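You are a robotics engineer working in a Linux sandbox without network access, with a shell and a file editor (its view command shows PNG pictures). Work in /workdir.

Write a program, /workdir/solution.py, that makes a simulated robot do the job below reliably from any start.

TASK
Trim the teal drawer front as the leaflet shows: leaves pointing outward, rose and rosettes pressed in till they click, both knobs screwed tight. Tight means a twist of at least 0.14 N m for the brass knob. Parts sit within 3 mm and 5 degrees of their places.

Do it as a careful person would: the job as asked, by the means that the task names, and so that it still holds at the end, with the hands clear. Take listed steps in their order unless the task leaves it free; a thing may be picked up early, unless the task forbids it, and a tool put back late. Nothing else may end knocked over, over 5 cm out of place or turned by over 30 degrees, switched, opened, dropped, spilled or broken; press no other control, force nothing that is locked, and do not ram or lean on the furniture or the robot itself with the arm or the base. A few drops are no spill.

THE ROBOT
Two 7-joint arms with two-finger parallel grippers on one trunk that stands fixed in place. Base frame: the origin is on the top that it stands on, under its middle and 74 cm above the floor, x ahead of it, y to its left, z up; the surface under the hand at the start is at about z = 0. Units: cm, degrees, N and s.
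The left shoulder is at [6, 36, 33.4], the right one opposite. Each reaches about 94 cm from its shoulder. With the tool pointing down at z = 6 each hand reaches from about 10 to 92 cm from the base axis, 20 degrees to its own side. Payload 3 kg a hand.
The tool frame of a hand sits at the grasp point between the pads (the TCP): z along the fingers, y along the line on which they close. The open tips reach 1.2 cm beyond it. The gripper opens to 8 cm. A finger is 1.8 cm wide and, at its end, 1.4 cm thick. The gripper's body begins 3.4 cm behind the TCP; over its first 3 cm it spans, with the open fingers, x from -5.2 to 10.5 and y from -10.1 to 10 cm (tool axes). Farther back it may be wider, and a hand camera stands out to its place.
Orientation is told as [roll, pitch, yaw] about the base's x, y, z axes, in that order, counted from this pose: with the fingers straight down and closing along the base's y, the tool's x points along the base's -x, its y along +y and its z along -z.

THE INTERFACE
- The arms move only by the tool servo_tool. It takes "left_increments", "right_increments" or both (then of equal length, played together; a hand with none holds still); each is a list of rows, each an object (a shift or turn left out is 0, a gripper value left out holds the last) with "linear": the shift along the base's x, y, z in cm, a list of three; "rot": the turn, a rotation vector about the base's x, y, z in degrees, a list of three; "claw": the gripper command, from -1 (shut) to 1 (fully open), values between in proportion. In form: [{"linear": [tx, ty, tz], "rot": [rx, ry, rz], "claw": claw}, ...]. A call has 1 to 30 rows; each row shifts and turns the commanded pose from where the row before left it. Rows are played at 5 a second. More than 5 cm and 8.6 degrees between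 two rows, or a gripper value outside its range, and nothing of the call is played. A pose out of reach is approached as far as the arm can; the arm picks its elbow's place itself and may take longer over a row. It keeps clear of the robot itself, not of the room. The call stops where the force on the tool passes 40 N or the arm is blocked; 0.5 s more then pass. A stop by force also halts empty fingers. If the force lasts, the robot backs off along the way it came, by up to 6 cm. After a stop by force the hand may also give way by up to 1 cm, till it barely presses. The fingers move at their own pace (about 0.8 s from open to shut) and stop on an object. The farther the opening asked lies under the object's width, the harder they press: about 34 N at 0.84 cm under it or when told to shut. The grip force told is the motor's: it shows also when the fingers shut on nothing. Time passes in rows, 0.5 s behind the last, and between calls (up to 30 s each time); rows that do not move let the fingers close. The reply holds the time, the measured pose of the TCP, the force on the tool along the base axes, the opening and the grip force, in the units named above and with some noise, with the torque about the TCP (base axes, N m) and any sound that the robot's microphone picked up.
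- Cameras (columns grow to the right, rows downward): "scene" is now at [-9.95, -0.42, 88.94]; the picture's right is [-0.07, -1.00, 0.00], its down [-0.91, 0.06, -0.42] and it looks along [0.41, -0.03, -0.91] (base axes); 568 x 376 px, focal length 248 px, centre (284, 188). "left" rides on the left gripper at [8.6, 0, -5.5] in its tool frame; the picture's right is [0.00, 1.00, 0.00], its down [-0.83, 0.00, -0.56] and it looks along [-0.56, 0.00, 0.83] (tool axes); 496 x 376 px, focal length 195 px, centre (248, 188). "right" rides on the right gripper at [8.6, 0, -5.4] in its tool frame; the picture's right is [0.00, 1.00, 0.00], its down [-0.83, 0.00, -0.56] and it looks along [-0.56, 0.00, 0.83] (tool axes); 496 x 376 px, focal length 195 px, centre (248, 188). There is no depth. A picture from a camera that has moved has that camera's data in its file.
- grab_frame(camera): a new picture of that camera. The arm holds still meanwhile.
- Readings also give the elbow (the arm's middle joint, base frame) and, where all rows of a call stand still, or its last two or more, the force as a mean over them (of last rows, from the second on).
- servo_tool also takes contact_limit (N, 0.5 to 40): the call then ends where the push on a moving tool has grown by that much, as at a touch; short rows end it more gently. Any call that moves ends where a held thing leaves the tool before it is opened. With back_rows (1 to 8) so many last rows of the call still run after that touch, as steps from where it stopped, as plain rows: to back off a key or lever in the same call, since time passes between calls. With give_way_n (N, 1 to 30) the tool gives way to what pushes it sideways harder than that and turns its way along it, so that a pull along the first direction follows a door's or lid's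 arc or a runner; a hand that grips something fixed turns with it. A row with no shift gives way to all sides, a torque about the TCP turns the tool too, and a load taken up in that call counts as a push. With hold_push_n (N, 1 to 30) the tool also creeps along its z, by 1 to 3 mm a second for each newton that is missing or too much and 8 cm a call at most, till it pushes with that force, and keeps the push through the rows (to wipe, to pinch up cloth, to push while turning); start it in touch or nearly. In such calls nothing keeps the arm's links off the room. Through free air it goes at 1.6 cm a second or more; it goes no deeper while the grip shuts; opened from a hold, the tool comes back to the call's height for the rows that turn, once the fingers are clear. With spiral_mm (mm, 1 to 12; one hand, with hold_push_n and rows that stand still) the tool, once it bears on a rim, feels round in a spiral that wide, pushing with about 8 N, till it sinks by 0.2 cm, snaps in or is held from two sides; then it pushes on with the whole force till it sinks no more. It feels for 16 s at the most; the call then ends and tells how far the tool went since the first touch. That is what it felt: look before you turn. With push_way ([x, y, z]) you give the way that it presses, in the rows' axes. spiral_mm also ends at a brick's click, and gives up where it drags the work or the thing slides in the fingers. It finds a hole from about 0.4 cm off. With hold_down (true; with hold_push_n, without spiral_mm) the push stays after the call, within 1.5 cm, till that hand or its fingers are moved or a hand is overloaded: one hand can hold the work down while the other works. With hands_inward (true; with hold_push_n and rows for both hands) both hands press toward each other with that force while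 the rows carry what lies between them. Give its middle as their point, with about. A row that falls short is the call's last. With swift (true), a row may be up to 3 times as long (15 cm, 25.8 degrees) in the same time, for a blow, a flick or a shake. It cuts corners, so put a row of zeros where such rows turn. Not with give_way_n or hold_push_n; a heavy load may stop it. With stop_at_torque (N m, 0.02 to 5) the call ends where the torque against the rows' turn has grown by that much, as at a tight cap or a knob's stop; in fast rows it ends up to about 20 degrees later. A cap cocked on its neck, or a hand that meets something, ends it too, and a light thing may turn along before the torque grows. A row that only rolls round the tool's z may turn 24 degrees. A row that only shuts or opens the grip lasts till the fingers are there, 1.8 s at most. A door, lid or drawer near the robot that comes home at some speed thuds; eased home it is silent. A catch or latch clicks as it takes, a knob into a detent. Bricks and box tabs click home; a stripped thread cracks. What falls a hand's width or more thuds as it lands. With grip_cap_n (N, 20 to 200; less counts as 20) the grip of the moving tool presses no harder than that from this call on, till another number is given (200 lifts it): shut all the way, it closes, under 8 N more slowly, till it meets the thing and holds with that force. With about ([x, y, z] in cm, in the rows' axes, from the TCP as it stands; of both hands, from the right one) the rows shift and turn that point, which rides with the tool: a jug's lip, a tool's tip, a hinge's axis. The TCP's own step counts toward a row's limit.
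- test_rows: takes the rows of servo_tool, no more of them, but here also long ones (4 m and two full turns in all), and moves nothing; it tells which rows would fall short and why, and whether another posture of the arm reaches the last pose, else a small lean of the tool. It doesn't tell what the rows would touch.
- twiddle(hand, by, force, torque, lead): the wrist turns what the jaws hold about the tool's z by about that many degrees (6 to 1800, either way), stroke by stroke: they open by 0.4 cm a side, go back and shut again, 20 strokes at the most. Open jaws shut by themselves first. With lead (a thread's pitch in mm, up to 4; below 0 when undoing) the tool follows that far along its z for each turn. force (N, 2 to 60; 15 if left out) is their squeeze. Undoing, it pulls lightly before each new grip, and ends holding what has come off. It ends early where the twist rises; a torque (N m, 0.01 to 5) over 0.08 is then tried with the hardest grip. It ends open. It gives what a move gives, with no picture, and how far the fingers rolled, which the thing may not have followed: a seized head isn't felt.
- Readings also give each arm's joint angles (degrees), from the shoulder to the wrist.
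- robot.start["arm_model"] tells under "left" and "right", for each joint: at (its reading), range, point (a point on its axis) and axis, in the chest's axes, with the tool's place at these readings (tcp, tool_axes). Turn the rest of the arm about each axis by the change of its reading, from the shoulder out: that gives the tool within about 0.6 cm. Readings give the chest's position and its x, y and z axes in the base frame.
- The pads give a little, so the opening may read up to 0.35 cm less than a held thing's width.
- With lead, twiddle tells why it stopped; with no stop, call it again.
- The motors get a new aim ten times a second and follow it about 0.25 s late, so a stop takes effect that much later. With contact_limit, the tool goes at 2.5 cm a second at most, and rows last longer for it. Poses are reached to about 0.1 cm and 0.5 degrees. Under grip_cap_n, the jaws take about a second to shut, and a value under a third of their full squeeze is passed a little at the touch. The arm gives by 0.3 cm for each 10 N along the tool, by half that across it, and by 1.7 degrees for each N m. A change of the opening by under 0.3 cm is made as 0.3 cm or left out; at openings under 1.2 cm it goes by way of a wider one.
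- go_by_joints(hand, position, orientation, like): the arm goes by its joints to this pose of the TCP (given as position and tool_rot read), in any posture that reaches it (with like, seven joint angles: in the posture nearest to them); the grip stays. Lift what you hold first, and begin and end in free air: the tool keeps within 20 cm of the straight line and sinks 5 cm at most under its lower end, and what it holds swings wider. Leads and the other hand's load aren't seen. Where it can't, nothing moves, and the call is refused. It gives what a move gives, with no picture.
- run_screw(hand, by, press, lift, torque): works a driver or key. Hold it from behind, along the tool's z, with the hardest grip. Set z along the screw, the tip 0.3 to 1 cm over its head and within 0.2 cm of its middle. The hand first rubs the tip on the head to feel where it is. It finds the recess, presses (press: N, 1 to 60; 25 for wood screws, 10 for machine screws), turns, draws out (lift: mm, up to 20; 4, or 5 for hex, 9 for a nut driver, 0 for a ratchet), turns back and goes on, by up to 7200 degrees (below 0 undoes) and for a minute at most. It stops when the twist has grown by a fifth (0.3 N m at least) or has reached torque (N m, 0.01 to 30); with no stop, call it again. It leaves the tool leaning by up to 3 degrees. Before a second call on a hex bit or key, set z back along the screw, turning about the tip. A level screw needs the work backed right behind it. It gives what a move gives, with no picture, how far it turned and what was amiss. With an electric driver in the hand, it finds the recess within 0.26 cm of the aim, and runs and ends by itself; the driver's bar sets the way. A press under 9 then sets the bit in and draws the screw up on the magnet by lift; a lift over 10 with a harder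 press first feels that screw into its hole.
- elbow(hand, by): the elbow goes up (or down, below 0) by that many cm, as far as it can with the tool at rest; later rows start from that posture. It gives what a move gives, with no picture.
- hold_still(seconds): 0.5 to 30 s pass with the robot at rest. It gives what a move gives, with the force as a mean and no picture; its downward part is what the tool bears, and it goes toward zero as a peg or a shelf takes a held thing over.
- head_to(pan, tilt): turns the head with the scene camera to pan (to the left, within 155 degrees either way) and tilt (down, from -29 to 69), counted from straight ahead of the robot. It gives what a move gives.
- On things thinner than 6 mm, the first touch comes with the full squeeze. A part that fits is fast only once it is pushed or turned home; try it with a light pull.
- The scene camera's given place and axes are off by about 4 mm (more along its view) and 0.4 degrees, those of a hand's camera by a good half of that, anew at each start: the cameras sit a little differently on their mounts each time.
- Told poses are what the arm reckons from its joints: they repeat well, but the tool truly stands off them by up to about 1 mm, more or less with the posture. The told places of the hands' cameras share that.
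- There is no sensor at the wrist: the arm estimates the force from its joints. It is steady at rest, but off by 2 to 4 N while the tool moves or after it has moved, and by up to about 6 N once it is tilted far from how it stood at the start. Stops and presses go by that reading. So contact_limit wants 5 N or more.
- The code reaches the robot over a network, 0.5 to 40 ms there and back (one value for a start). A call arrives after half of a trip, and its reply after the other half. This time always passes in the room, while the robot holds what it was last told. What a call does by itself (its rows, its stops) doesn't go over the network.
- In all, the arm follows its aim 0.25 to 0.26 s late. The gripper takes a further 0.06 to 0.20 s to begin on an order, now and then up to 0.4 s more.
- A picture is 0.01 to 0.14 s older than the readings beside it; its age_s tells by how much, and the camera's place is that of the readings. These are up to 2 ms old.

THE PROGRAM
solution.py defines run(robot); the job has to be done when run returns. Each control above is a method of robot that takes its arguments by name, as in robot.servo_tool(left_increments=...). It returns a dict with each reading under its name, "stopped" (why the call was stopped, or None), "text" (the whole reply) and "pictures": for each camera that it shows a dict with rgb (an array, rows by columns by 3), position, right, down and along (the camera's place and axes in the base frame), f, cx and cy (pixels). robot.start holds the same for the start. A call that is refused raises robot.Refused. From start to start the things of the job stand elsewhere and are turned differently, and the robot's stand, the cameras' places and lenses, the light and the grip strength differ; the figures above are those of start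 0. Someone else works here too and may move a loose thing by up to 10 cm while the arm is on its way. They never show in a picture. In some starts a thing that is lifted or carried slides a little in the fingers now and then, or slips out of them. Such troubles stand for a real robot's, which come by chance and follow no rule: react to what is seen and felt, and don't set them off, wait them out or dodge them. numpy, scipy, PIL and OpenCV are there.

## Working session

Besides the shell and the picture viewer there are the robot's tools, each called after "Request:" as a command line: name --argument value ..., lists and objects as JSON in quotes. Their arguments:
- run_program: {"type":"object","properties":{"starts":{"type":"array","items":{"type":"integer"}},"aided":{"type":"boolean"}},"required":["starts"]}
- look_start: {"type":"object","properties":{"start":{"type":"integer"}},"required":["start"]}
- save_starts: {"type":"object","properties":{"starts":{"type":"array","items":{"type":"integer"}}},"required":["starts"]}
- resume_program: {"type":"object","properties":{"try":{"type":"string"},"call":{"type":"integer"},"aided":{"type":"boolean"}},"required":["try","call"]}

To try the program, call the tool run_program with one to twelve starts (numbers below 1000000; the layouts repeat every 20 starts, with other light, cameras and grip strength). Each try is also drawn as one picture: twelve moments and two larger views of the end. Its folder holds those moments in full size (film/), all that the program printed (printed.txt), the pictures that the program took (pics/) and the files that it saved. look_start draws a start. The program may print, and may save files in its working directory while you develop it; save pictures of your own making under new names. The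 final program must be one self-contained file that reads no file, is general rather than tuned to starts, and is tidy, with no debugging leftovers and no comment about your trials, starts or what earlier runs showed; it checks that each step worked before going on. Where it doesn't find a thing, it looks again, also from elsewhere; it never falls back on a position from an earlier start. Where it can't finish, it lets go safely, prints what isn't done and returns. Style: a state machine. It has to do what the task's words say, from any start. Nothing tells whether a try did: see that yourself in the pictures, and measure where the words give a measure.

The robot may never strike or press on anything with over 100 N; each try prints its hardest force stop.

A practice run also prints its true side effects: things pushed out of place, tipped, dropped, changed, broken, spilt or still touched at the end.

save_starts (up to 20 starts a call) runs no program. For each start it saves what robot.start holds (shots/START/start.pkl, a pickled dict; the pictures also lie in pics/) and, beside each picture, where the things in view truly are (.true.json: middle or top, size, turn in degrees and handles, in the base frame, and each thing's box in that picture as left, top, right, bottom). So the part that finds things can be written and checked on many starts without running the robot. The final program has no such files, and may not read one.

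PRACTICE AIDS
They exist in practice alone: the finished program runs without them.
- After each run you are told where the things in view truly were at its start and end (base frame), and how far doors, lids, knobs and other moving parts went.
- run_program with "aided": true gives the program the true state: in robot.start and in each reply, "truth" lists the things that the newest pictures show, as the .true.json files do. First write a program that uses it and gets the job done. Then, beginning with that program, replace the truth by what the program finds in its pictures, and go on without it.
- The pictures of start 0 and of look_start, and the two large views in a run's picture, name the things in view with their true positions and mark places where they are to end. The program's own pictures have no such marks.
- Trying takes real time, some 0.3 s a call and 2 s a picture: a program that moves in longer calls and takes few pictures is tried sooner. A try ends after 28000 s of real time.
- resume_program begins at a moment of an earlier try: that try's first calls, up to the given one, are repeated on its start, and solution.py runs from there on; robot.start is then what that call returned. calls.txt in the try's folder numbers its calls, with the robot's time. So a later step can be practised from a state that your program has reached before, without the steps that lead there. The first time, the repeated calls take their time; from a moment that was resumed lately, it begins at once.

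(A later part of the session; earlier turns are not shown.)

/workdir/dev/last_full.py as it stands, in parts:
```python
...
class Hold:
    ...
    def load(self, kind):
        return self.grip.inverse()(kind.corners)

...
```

```bash
cd /workdir && grep -h -E "^(INSERT|SPIRAL)" runs/025*/log.txt | awk '{print $1}' | sort | uniq -c; for d in runs/025_start*; do awk -v d=$d '/^PLAN/{p=$2" "$3} /^SPIRAL/{print d, p, last, "->", $0} /^INSERT/{last=$0}' $d/log.txt; done | cut -c10-120; grep -h FEEL runs/025*/log.txt | sort | uniq -c | sort -k3 -n | tr '\n' ' '
```

```text
    165 INSERT
     63 SPIRAL
start40 leaf1 right INSERT [-0.01  0.03  0.57] -> SPIRAL [-0.11  0.12 -0.08]
start40 rosette3 left INSERT [ 0.02 -0.02  0.67] -> SPIRAL [-0.   -0.06  0.  ]
start40 rosette6 right INSERT [ 0.04 -0.    0.71] -> SPIRAL [0.04 0.02 0.12]
start40 long7 right INSERT [0.02 0.14 0.79] -> SPIRAL [-0.12  0.25  0.07]
start40 long8 right INSERT [0.01 0.06 0.91] -> SPIRAL [0.   0.07 0.2 ]
start40 short10 right INSERT [-0.04  0.04  0.63] -> SPIRAL [-0.03  0.   -0.07]
start40 knob12 right INSERT [0.05 0.05 1.38] -> SPIRAL [-0.26  0.13  1.09]
start41 rose0 right INSERT [0.02 0.04 0.73] -> SPIRAL [0.05 0.12 0.14]
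start41 leaf1 left INSERT [-0.05 -0.05  0.73] -> SPIRAL [-0.19 -0.25 -0.05]
start41 leaf2 right INSERT [-0.04  0.07  0.64] -> SPIRAL [ 0.19  0.05 -0.07]
start41 rosette4 left INSERT [-0.03 -0.01  0.69] -> SPIRAL [-0.04  0.07  0.12]
start41 long8 right INSERT [0.06 0.03 0.66] -> SPIRAL [ 0.03 -0.   -0.06]
start42 rose0 left INSERT [0.   0.05 0.67] -> SPIRAL [-0.08  0.07  0.11]
start42 leaf1 left INSERT [-0.02 -0.01  0.8 ] -> SPIRAL [ 0.06  0.21 -0.01]
start42 leaf2 right INSERT [-0.02 -0.05  0.73] -> SPIRAL [ 0.13 -0.23 -0.01]
start42 rosette3 left INSERT [-0.01 -0.05  0.8 ] -> SPIRAL [-0.1   0.14 -0.01]
start42 rosette6 right INSERT [ 0.04 -0.    0.67] -> SPIRAL [ 0.03 -0.08  0.11]
start42 long8 right INSERT [-0.03 -0.02  0.7 ] -> SPIRAL [-0.01 -0.03 -0.  ]
start42 knob11 left INSERT [-0.01  0.02  0.89] -> SPIRAL [-0.17  0.12  0.6 ]
start42 knob12 right INSERT [ 0.1  -0.01  0.8 ] -> SPIRAL [ 0.14 -0.13  0.61]
start43 rose0 left INSERT [ 0.   -0.04  0.74] -> SPIRAL [-0.13 -0.03  0.13]
start43 leaf2 right INSERT [0.01 0.01 0.69] -> SPIRAL [ 0.24  0.02 -0.01]
start43 rosette4 left INSERT [-0.01  0.05  0.6 ] -> SPIRAL [-0.01  0.11  0.01]
start43 rosette5 left INSERT [-0.01  0.02  0.72] -> SPIRAL [-0.13  0.07 -0.01]
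start43 rosette6 left INSERT [-0.03 -0.02  0.65] -> SPIRAL [-0.06 -0.01  0.04]
start43 long8 left INSERT [-0.05 -0.05  0.69] -> SPIRAL [-0.1 -0.  -0. ]
start43 short9 right INSERT [0.06 0.06 1.14] -> SPIRAL [ 0.06 -0.    0.04]
start43 short10 right INSERT [0.12 0.1  0.78] -> SPIRAL [-0.13 -0.02 -0.04]
start43 knob12 right INSERT [ 0.02 -0.01  1.15] -> SPIRAL [-0.02  0.03  0.87]
start44 long7 left INSERT [ 0.09 -0.01  0.66] -> SPIRAL [ 0.13 -0.03 -0.04]
start44 long8 left INSERT [-0.02 -0.09  0.75] -> SPIRAL [ 0.04  0.17 -0.07]
start44 short9 right INSERT [-0.02  0.03  0.65] -> SPIRAL [-0.02  0.01 -0.05]
start44 short10 right INSERT [-0.07  0.01  0.63] -> SPIRAL [-0.05 -0.01 -0.08]
start45 leaf2 right INSERT [0.01 0.11 0.61] -> SPIRAL [ 0.14  0.2  -0.06]
start45 rosette5 left INSERT [-0.01 -0.04  0.61] -> SPIRAL [-0.19 -0.1   0.1 ]
start45 rosette6 left INSERT [ 0.06 -0.03  0.64] -> SPIRAL [ 0.04  0.03 -0.02]
start46 rose0 left INSERT [-0.03 -0.08  0.66] -> SPIRAL [-0.18 -0.07  0.1 ]
start46 leaf1 left INSERT [0.03 0.02 0.8 ] -> SPIRAL [-0.09 -0.15 -0.02]
start46 leaf2 left INSERT [ 0.01 -0.06  0.74] -> SPIRAL [-0.07 -0.12  0.  ]
start47 leaf1 left INSERT [ 0.01 -0.1   0.66] -> SPIRAL [-0.1  -0.05  0.02]
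start47 long7 right INSERT [-0.05  0.03  0.74] -> SPIRAL [ 0.12 -0.05  0.03]
start48 rose0 left INSERT [ 0.02 -0.08  0.74] -> SPIRAL [ 0.14 -0.03  0.09]
start48 leaf2 right INSERT [0.01 0.   0.88] -> SPIRAL [-0.02 -0.11  0.07]
start48 rosette5 left INSERT [ 0.05 -0.01  0.59] -> SPIRAL [-0.02 -0.22  0.06]
start48 long7 right INSERT [-0.05 -0.05  0.74] -> SPIRAL [0.04 0.08 0.04]
start48 long8 right INSERT [-0.01  0.05  1.1 ] -> SPIRAL [-0.04  0.01  0.37]
start48 short10 right INSERT [-0.05 -0.02  0.68] -> SPIRAL [-0.13 -0.21  0.03]
start48 knob12 right INSERT [-0.02 -0.07  1.53] -> SPIRAL [-0.09 -0.15  1.55]
start48 knob12 right INSERT [-0.03 -0.06  1.54] -> SPIRAL [ 0.11 -0.11  1.55]
start49 leaf1 left INSERT [0.07 0.02 0.74] -> SPIRAL [0.05 0.16 0.06]
start49 long7 left INSERT [-0.03 -0.09  0.82] -> SPIRAL [ 0.09 -0.16  0.06]
start49 long8 left INSERT [0.06 0.04 0.75] -> SPIRAL [0.23 0.1  0.06]
start51 leaf1 left INSERT [0.03 0.   0.74] -> SPIRAL [-0.1  -0.14 -0.07]
start51 rosette4 left INSERT [-0.03 -0.06  0.7 ] -> SPIRAL [-0.05  0.01  0.1 ]
start51 rosette5 right INSERT [ 0.02 -0.    0.73] -> SPIRAL [ 0.19 -0.03  0.17]
start51 rosette6 right INSERT [-0.02 -0.05  0.57] -> SPIRAL [ 0.04 -0.09  0.08]
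start51 short9 right INSERT [ 0.04 -0.03  0.43] -> SPIRAL [-0.12  0.13 -0.07]
start53 rose0 left INSERT [ 0.01 -0.    0.66] -> SPIRAL [0.07 0.05 0.14]
start53 leaf1 left INSERT [ 0.07 -0.02  0.36] -> SPIRAL [0.24 0.03 0.26]
start53 rosette3 left INSERT [-0.04  0.03  0.75] -> SPIRAL [ 0.13 -0.09 -0.08]
start53 rosette5 left INSERT [-0.01  0.05  0.76] -> SPIRAL [ 0.13 -0.08 -0.01]
start53 long8 right INSERT [-0.04  0.07  0.59] -> SPIRAL [ 0.17  0.11 -0.06]
start53 knob12 right INSERT [0.04 0.05 0.91] -> SPIRAL [-0.13 -0.13  0.62]
      1 FEEL -0.11       1 FEEL -0.09       2 FEEL -0.08       1 FEEL -0.07       4 FEEL -0.06      12 FEEL -0.05      20 FEEL -0.04      19 FEEL -0.03      23 FEEL -0.02       9 FEEL -0.01       1 FEEL 0.0      14 FEEL -0.0      14 FEEL 0.01      14 FEEL 0.02      10 FEEL 0.03      10 FEEL 0.04       3 FEEL 0.05       2 FEEL 0.06       1 FEEL 0.07       1 FEEL 0.08 
```

```bash
cd /workdir && ls; ls shots | head -3; ls shots/0 shots/0/pics; python3 -c "
import json
d=json.load(open('shots/0/pics/000_scene.true.json'))
print(type(d)); 
for t in (d if isinstance(d,list) else d.get('things',d)): print(t)
" | cut -c1-330; ls runs/025_start48/pics | head -20
```

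```text
dev
pics
runs
shots
solution.py
src
src_v1
src_v2
src_v3
src_v4
src_v5
start0
v
0
1
10
shots/0:
pics
start.pkl

shots/0/pics:
000_left.json
000_left.png
000_left.true.json
000_right.json
000_right.png
000_right.true.json
000_scene.json
000_scene.png
000_scene.true.json
<class 'dict'>
{'name': 'long beaded moulding', 'centre': [28.5, 36.0, 3.0], 'size': [16.0, 1.4, 2.2], 'yaw': 0.0, 'tilt': 0, 'foot_top_z': [1.9, 4.1], 'box': [175, 175, 184, 215]}
{'name': 'long beaded moulding', 'centre': [28.5, 31.0, 3.0], 'size': [16.0, 1.4, 2.2], 'yaw': 0.0, 'tilt': 0, 'foot_top_z': [1.9, 4.1], 'box': [189, 174, 197, 214]}
{'name': 'short beaded moulding', 'centre': [24.5, 26.0, 3.0], 'size': [8.0, 1.4, 2.2], 'yaw': 0.0, 'tilt': 0, 'foot_top_z': [1.9, 4.1], 'box': [203, 192, 208, 214]}
{'name': 'short beaded moulding', 'centre': [24.5, 21.0, 3.0], 'size': [8.0, 1.4, 2.2], 'yaw': 0.0, 'tilt': 0, 'foot_top_z': [1.9, 4.1], 'box': [216, 192, 222, 213]}
{'name': 'cast leaf', 'centre': [35.4, 26.0, 2.9], 'size': [4.9, 2.3, 2.0], 'yaw': 0.0, 'tilt': 0, 'foot_top_z': [1.9, 3.9], 'box': [204, 171, 210, 183]}
{'name': 'cast leaf', 'centre': [35.4, 21.0, 2.9], 'size': [4.9, 2.3, 2.0], 'yaw': 0.0, 'tilt': 0, 'foot_top_z': [1.9, 3.9], 'box': [217, 170, 223, 182]}
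{'name': 'small cast rosette', 'centre': [20.5, -26.5, 3.3], 'size': [3.0, 3.0, 2.7], 'yaw': -90.0, 'tilt': 0, 'foot_top_z': [1.9, 4.6], 'box': [343, 200, 352, 209]}
{'name': 'small cast rosette', 'centre': [20.5, -33.5, 3.3], 'size': [3.0, 3.0, 2.7], 'yaw': -90.0, 'tilt': 0, 'foot_top_z': [1.9, 4.6], 'box': [362, 199, 371, 207]}
{'name': 'small cast rosette', 'centre': [28.0, -26.5, 3.3], 'size': [3.0, 3.0, 2.7], 'yaw': -90.0, 'tilt': 0, 'foot_top_z': [1.9, 4.6], 'box': [340, 182, 348, 190]}
{'name': 'large cast rose', 'centre': [28.0, -33.5, 3.6], 'size': [4.6, 4.6, 3.4], 'yaw': -90.0, 'tilt': 0, 'foot_top_z': [1.9, 5.3], 'box': [356, 179, 369, 191]}
{'name': 'brass knob', 'centre': [35.5, -26.5, 3.9], 'size': [3.0, 3.0, 4.2], 'yaw': -90.0, 'tilt': 0, 'foot_top_z': [1.8, 6.0], 'box': [338, 163, 346, 172]}
{'name': 'brass knob', 'centre': [35.5, -33.5, 3.9], 'size': [3.0, 3.0, 4.2], 'yaw': -90.0, 'tilt': 0, 'foot_top_z': [1.8, 6.0], 'box': [355, 161, 364, 171]}
{'name': 'drawer front leaflet', 'centre': [61.5, -2.8, 13.3], 'size': [42.0, 19.3, 26.5], 'yaw': -90.0, 'tilt': 0, 'foot_top_z': [0.0, 26.5], 'box': [217, 62, 333, 144]}
{'name': 'trim carrying board', 'centre': [32.5, -2.5, 1.4], 'size': [86.0, 35.0, 2.7], 'yaw': -90.0, 'tilt': 0, 'foot_top_z': [0.0, 2.7], 'box': [166, 139, 394, 232]}
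{'name': 'drawer front', 'centre': [26.0, -2.5, 2.4], 'size': [36.0, 17.4, 1.8], 'yaw': -90.0, 'tilt': 0, 'foot_top_z': [1.5, 3.3], 'box': [234, 171, 333, 221]}
000_left.json
000_left.png
000_right.json
000_right.png
000_scene.json
000_scene.png
005_scene.json
005_scene.png
008_left.json
008_left.png
011_left.json
011_left.png
013_left.json
013_left.png
023_left.json
023_left.png
028_right.json
028_right.png
030_right.json
030_right.png
```

View /workdir/runs/025_start53/film.png

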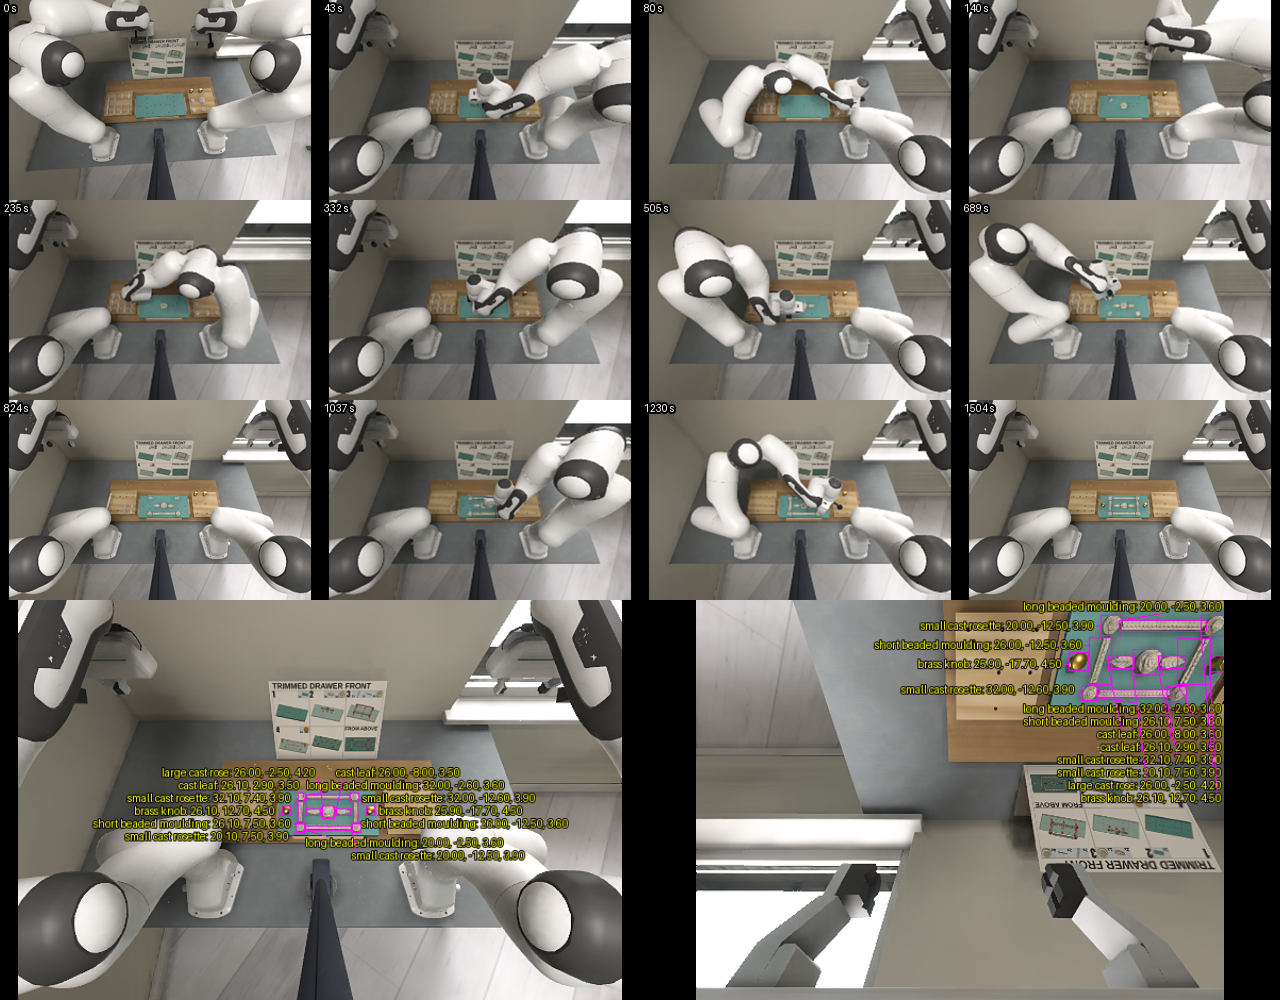

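```bash
cd /workdir && ls runs/025_start53/*.pkl | tail -3 && ls runs/025_start48/*.pkl | head -20 | tail -12 && python3 - <<'E'
import pickle,glob,cv2,numpy as np
ims=[]
for s in ('025_start53','025_start48'):
    f=sorted(glob.glob(f'runs/{s}/p*.pkl'))[-1]
    r=pickle.load(open(f,'rb')); p=list(r['pictures'].values())[0]
    ims.append(cv2.resize(p['rgb'][20:220,70:430],None,fx=3,fy=3,interpolation=cv2.INTER_CUBIC))
cv2.imwrite('v/a.png',np.vstack(ims)[...,::-1])
E
```

```text
runs/025_start53/p099_knob12.pkl
runs/025_start53/p100_knob12.pkl
runs/025_start53/p101_knob12.pkl
runs/025_start48/p008_start.pkl
runs/025_start48/p009_start.pkl
runs/025_start48/p010_start.pkl
runs/025_start48/p011_start.pkl
runs/025_start48/p012_start.pkl
runs/025_start48/p013_rose0.pkl
runs/025_start48/p014_rose0.pkl
runs/025_start48/p015_rose0.pkl
runs/025_start48/p016_rose0.pkl
runs/025_start48/p017_rose0.pkl
runs/025_start48/p018_rose0.pkl
runs/025_start48/p019_rose0.pkl
```

View /workdir/v/a.png

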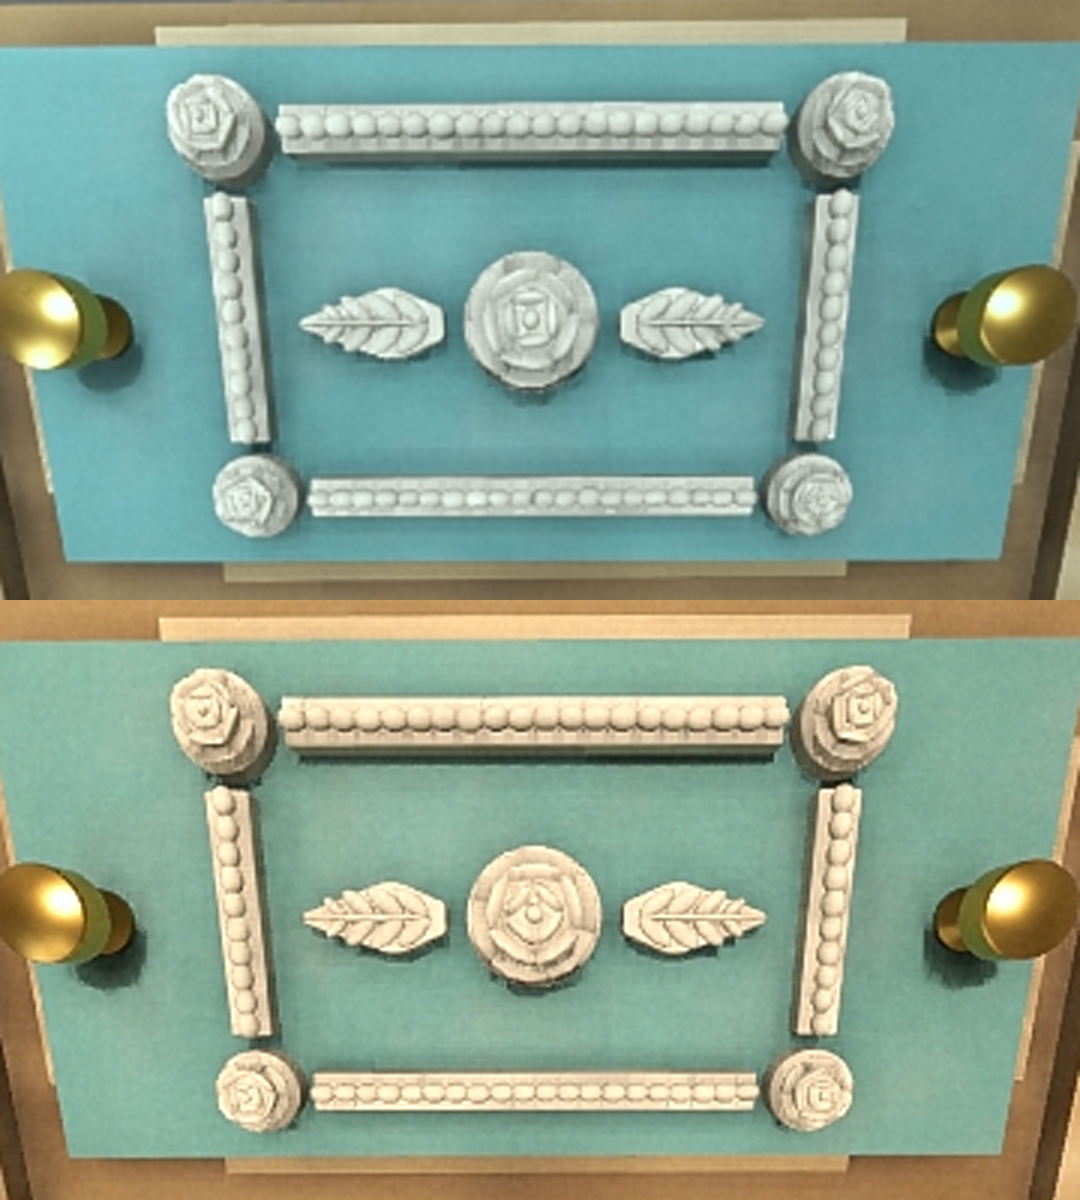

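```bash
cd /workdir && for d in runs/0{1[6-9],2[0-4]}_*; do [ -f $d/log.txt ] && awk -v d=$d '/^PLAN/{p=$2" "$(NF-7)$(NF-6)} /^CHECK/ && p ~ /rose/ && /TRUTH/{print d, p, $0}' $d/log.txt; done | sed 's/CHECK.*TRUTH//' | grep -v -- '-90.0, 0\|-89.0, 0\|-91.0, 0' | head -50; sed -n 1,200p src/c3_lying.py
```

```text
runs/018_start3 rosette3 secondNone ', [19.9, 12.6, 3.9], -106.0, 0, [2.5, 5.2])
runs/018_start4 rose0 secondNone ', [30.9, 7.6, 4.2], -96.0, 0, [2.5, 5.9])
runs/018_start4 rosette4 secondNone ', [24.9, -2.4, 3.9], -81.0, 0, [2.5, 5.2])
runs/019_start27 rosette1 Noneberth ', [24.9, -12.5, 3.9], -88.0, 0, [2.5, 5.2])
runs/020_start1 rosette4 secondNone ', [32.1, 2.5, 3.9], -88.0, 0, [2.5, 5.2])
runs/020_start2 rose0 secondNone ', [31.0, -2.4, 4.2], -19.0, 0, [2.5, 5.9])
runs/020_start3 rosette3 secondNone ', [20.0, 12.5, 3.9], -95.0, 0, [2.5, 5.2])
runs/021_start20 rose0 trayberth ', [27.9, -33.5, 3.6], 12.0, 0, [1.9, 5.3])
runs/021_start20 rose0 Noneseat ', [25.9, -2.5, 4.2], 12.0, 0, [2.5, 5.9])
runs/021_start20 rosette3 Noneseat ', [19.9, 7.5, 3.9], -135.0, 0, [2.5, 5.2])
runs/021_start20 rosette4 seatberth ', [20.0, -12.5, 3.9], -135.0, 0, [2.5, 5.2])
runs/021_start20 rosette5 trayberth ', [20.6, -40.6, 3.3], 116.0, 0, [1.9, 4.6])
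runs/021_start20 rosette5 Noneseat ', [32.0, 7.5, 3.9], 161.0, 0, [2.5, 5.2])
runs/021_start21 rosette2 trayberth ', [27.9, -31.5, 3.3], 92.0, 0, [1.9, 4.6])
runs/021_start21 rosette2 Noneseat ', [19.9, 2.6, 3.9], -43.0, 0, [2.5, 5.2])
runs/021_start23 rose0 trayberth ', [28.0, -28.6, 3.6], 73.0, 0, [1.9, 5.3])
runs/021_start23 rose0 Noneseat ', [26.1, 2.5, 4.2], 73.0, 0, [2.5, 5.9])
runs/021_start23 rosette3 Noneseat ', [20.1, 12.4, 3.9], 166.0, 0, [2.5, 5.2])
runs/021_start23 rosette4 trayberth ', [28.1, -21.6, 3.3], -81.0, 0, [1.9, 4.6])
runs/021_start23 rosette4 Noneseat ', [19.9, -7.6, 3.9], -81.0, 0, [2.5, 5.2])
runs/021_start24 rose0 trayberth ', [33.1, -23.5, 3.6], 12.0, 0, [1.9, 5.3])
runs/021_start24 rose0 Noneseat ', [31.0, 7.5, 4.2], -122.0, 0, [2.5, 5.9])
runs/021_start24 rosette3 trayberth ', [32.9, -16.5, 3.3], -48.0, 0, [1.9, 4.6])
runs/021_start24 rosette3 Noneseat ', [25.0, 17.5, 3.9], -49.0, 0, [2.5, 5.2])
runs/021_start25 rosette3 trayberth ', [33.1, -21.5, 3.3], -72.0, 0, [1.9, 4.6])
runs/021_start25 rosette4 trayberth ', [25.5, -21.6, 3.3], -177.0, 0, [1.9, 4.6])
runs/021_start25 rosette4 Noneseat ', [24.9, -7.6, 3.9], 10.0, 0, [2.5, 5.2])
runs/021_start25 rosette5 Noneseat ', [36.9, 12.4, 3.9], 43.0, 0, [2.5, 5.2])
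runs/021_start26 rose0 Noneseat ', [31.0, -7.5, 4.2], -52.0, 0, [2.5, 5.9])
runs/021_start26 rosette5 Noneseat ', [36.9, 2.5, 3.9], -95.0, 0, [2.5, 5.2])
runs/021_start27 rosette3 trayberth ', [25.4, -26.5, 3.3], 13.0, 0, [1.9, 4.6])
runs/021_start27 rosette4 trayberth ', [25.6, -26.6, 3.3], -42.0, 0, [1.9, 4.6])
runs/021_start27 rosette4 seatberth ', [25.0, -12.4, 3.9], -42.0, 0, [2.5, 5.2])
# ---------------------------------------------------------------- finding a stray part that lies anyhow

BEARINGS = np.array(list(product(range(-4, 5), repeat=3))) + 0.01
# Rounds of a pose search: points on the part, poses kept, first and last stride, and steps.
ROUGH_SEARCH = ((200, 50, 0.6, 0.15, 12),)
EXACT_SEARCH = ROUGH_SEARCH + ((700, 10, 0.2, 0.05, 10), (1600, 2, 0.1, 0.02, 16))


def cast_tints(view, parts):
    """The tints that the cast parts have in this camera."""
    tops = [part.pose(lathe((0.25, 0.8 * part.kind.height))) for part in parts if part.kind is not KNOB]
    tops = np.reshape(tops, (-1, 3))
    columns, rows = view.project(tops[view.shows(tops)]).round().astype(int).T
    if not len(rows):
        raise Trouble('no cast part is in view')
    return np.median(np.array(tints(view.rgb))[:, rows, columns], axis=1)


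def ramp(values, zero, one):
    return np.clip((values - zero) / (one - zero), -1, 1)


class Skin:
    """Points all over a kind of part, with what a picture should show there and the bearings from which it can."""

    def __init__(self, kind, count):
        self.kind = kind
        density = count / sum(ConvexHull(piece).area for piece in kind.pieces)
        samples = [sample_surface(piece, density) for piece in kind.pieces]
        samples += [sample_surface(pin, 4 * density) for pin in kind.pin_bodies]
        points, normals = (np.vstack(column) for column in zip(*samples))
        walls = np.flatnonzero((np.abs(normals[:, 2]) < 0.1) & (np.abs(points[:, 2] - 0.4) < 0.4) & (kind is not KNOB))
        rims = points[walls] * [1, 1, 0] + np.outer(np.arange(len(walls)) % 2, (0.8 if kind is LEAF else 0.9) * UP)
        self.points, self.normals = np.vstack([points, rims]), np.vstack([normals, normals[walls]])
        self.rim, self.pin = np.arange(len(self.points)) >= len(points), self.points[:, 2] < -0.01
        self.relief = np.select([self.pin, self.points[:, 2] > 0.92], [0, 0.4], -0.4) * (kind is not KNOB)
        self.grain = unit(np.cross(self.normals, UP) + [1e-3, 0, 0])
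        self.weights = np.select([self.rim, self.pin], [1.5 / max(1, len(walls)), 2 / count], 4 / count)
        self.shows = ~np.any([self.meets(piece, BEARINGS) for piece in (*kind.pieces, *kind.pin_bodies)], axis=0)
        self.covers = np.any([self.meets(piece, -BEARINGS) for piece in kind.pieces], axis=0)

    def meets(self, piece, bearings):
        """Whether the ray from each point along each bearing runs through a convex piece."""
        enter, leave = np.full((2, len(self.points), len(bearings)), [[[0.03]], [[np.inf]]], np.float32)
        for *normal, offset in np.unique(ConvexHull(piece).equations.round(3), axis=0):
            slopes = (bearings @ normal + 1e-9).astype(np.float32)
            crossing = -(self.points @ normal + offset + 0.02).astype(np.float32)[:, None] / slopes
            enter = np.where(slopes < 0, np.maximum(enter, crossing), enter)
            leave = np.where(slopes > 0, np.minimum(leave, crossing), leave)
        return enter < leave


class Evidence:
    """What each pixel of a view says, from -1 to 1, about showing a stray part; known parts say nothing."""

    def __init__(self, view, kind, bench):
        self.view, self.kind, self.bench = view, kind, bench
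        rgb = cv2.GaussianBlur(view.rgb, (0, 0), 0.6)
        warm, green, yellow = (tint - bias for tint, bias in zip(tints(rgb), view.bias))
        self.ground = bench.hit(view.camera.p, view.rays(np.stack(np.meshgrid(*map(np.arange, rgb.shape[1::-1])), -1)))
        depth = np.linalg.norm(self.ground - view.camera.p, axis=-1)
        if kind is KNOB:
            gleam = np.minimum(np.minimum(ramp(rgb[..., 1], 190, 220), ramp(np.abs(green - 0.05), 0.09, 0.04)), 0.5)
            close = depth < 35
            top, side = (np.maximum(ramp(yellow - close * more, 0.33, 0.43), gleam) for more in (0.14, 0.24))
            pin = np.minimum(ramp(np.abs(warm + 0.1), 0.25, 0.15), 0.5)
        else:
            table = cv2.dilate((self.ground[..., 2] < 0.5).astype(np.uint8), disc(9))
            pale = ramp(warm + np.where(table, 0.12, 0.25), 0, 0.06)
            top = np.minimum(pale, ramp(warm, 0.15, 0.09))
            side = np.minimum(pale, np.interp(warm, [0.09, 0.18, 0.3, 0.4], [1, 0.3, 0, -1]))
            pin = np.minimum(ramp(warm, 0.15, 0.25), 0.5)
        trust = np.clip(rgb.mean(-1) / 15 - 0.5, 0, 1)
        for part in bench.parts:
            if view.shows(part.pose.p):
                hull = cv2.convexHull(view.project(part.pose(part.kind.corners)).round().astype(np.int32))
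                cv2.fillConvexPoly(trust, hull, 0)
                cv2.polylines(trust, [hull], True, 0, 3)
        self.odds = np.dstack([top * trust, side * trust, pin * trust, depth]).astype(np.float32)
        down, across = np.gradient(np.log(rgb.mean(-1) + 8))
        self.texture = cv2.GaussianBlur(np.dstack([across * across, 2 * across * down, down * down]), (0, 0), 1)

    def discount(self, earlier):
        """Outside the trays, lets nothing count that looked like a part in an earlier view from the same place."""
        before = cv2.dilate(cv2.blur(Evidence(earlier, self.kind, self.bench).odds[..., 0], (2, 2)), disc(3))
        trays = np.abs(self.ground[..., 2] - self.bench.front.p[2] + TRAY_DEPTH) < 0.03
        self.odds[(before > 0.05) & ~trays, :3] = 0
        return self

    def spots(self, height):
        """Places, at a height above the bench, of the pixels that speak for a part."""
        ground = self.ground[cv2.blur(self.odds[..., 0], (3, 3)) > 0.5]
        back = self.view.camera.p - ground
        return ground + back * height / np.maximum(back[:, 2:], height)

    def support(self, skin, places, turns):
        """How well the picture bears out a part at each of many poses: about 1 at best."""
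        inverses = turns.transpose(0, 2, 1)
        points = places[:, None] + skin.points @ inverses
        rays = (self.view.camera.p - places)[:, None] @ turns - skin.points
        ranges = np.sqrt(np.einsum('pnk,pnk->pn', rays, rays))
        bearing = np.arange(len(skin.points)), (np.rint(rays * (4 / ranges[..., None])) @ [81, 9, 1] + 364).astype(int)
        pixels = self.view.project(points).astype(np.float32)
        top, side, pin, depth = np.moveaxis(cv2.remap(self.odds, pixels, None, cv2.INTER_LINEAR), -1, 0)
        uu, uv, vv = np.moveaxis(cv2.remap(self.texture, pixels, None, cv2.INTER_LINEAR), -1, 0)
        u, v = np.moveaxis(self.view.project(points + skin.grain @ inverses) - pixels, -1, 0)
        scale = u * u + v * v + 1
        along = np.abs(uu * u * u + uv * u * v + vv * v * v)
        across = np.sqrt(np.abs(uu + vv - along / scale))
        rough = np.sqrt(np.where(skin.kind.round & (skin.relief > 0), np.abs(uu + vv) * scale, along))
        body = np.where(turns[:, 2] @ skin.normals.T > 0.5, top, side)
        body += skin.relief * ramp(rough, 0.3, 0.48) * (body > 0)
        odds = np.where(skin.pin, pin - skin.covers[bearing] * side, body)
        odds *= np.maximum(np.einsum('pnk,nk->pn', rays, skin.normals), 0) / ranges
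        odds = np.where(skin.rim, across / (across + 0.04) - 0.4, odds)
        return (odds * skin.shows[bearing] * (ranges < depth + 0.5)) @ skin.weights


def distinct(kind, scores, centres, turns):
    """Numbers of the best poses that differ clearly from each other."""
    order = np.argsort(-scores)
    traits = np.hstack([(centres - centres[order[0]]) / 3, 2 * turns[..., 2], turns[..., 0] * (kind is LEAF)])
    return order[np.sort(np.unique(np.rint(traits[order]), axis=0, return_index=True)[1])]


def fit_stray(sights, kind, bench, near, radius, rounds):
    """(support, part) for poses in which a part may lie within radius of a place, the best first."""
    middle, rng = kind.height / 2 * UP, np.random.default_rng(0)
    spots = np.vstack([sight.spots(height) for sight in sights for height in (middle[2], middle[2] + kind.pin_length)])
    spots = spots[np.linalg.norm(spots - near, axis=1) < radius]
    spots = spots[bench.gap(spots) > 0.2]
    if not len(spots):
        return []

    def support(skin, centres, turns):
        places = centres - turns @ middle
        sunk = -bench.gap(places[:, None] + skin.points[~skin.pin][::len(skin.points) // 60] @ turns.transpose(0, 2, 1))
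        level = 0.03 * np.exp(100 * (turns[:, 2, 2] ** 2 - 1))
        seen = np.mean([sight.support(skin, places, turns) for sight in sights], axis=0)
        return seen + level - np.maximum(sunk.max(1) - 0.15, 0)

    spread = [180, 90 if kind.round else 6, 180]
    turns = Rot.from_euler('ZYX', rng.uniform(-1, 1, (6000, 3)) * spread, degrees=True).as_matrix()
    centres = rng.choice(spots, len(turns)) + rng.normal(0, 0.2, (len(turns), 3))
    scores = support(Skin(kind, 120), centres, turns)
    for points, kept, first, last, steps in rounds:
        skin, best = Skin(kind, points), distinct(kind, scores, centres, turns)[:kept]
        centres, turns = centres[best], turns[best]
        for stride in np.geomspace(first, last, steps):
            jumps = rng.normal(0, stride, (16 * len(best), 6)) * rng.integers(2, size=(16 * len(best), 6))
            jumps[::16] = 0
            centres = centres.repeat(16, 0) + jumps[:, :3]
            turns = turns.repeat(16, 0) @ turned(120 * jumps[:, 3:] / [kind.width, kind.length, kind.length])
            scores = support(skin, centres, turns)
            winners = 16 * np.arange(len(best)) + scores.reshape(-1, 16).argmax(1)
            scores, centres, turns = scores[winners], centres[winners], turns[winners]
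    if kind.round:
        level = unit(np.cross(turns[..., 2], UP) + [0, 1e-6, 0])
        turns = np.stack([np.cross(level, turns[..., 2]), level, turns[..., 2]], axis=-1)
    return [(scores[i], Part(kind, Pose(centres[i] - turns[i] @ middle, turns[i]))) for i in np.argsort(-scores)]
```

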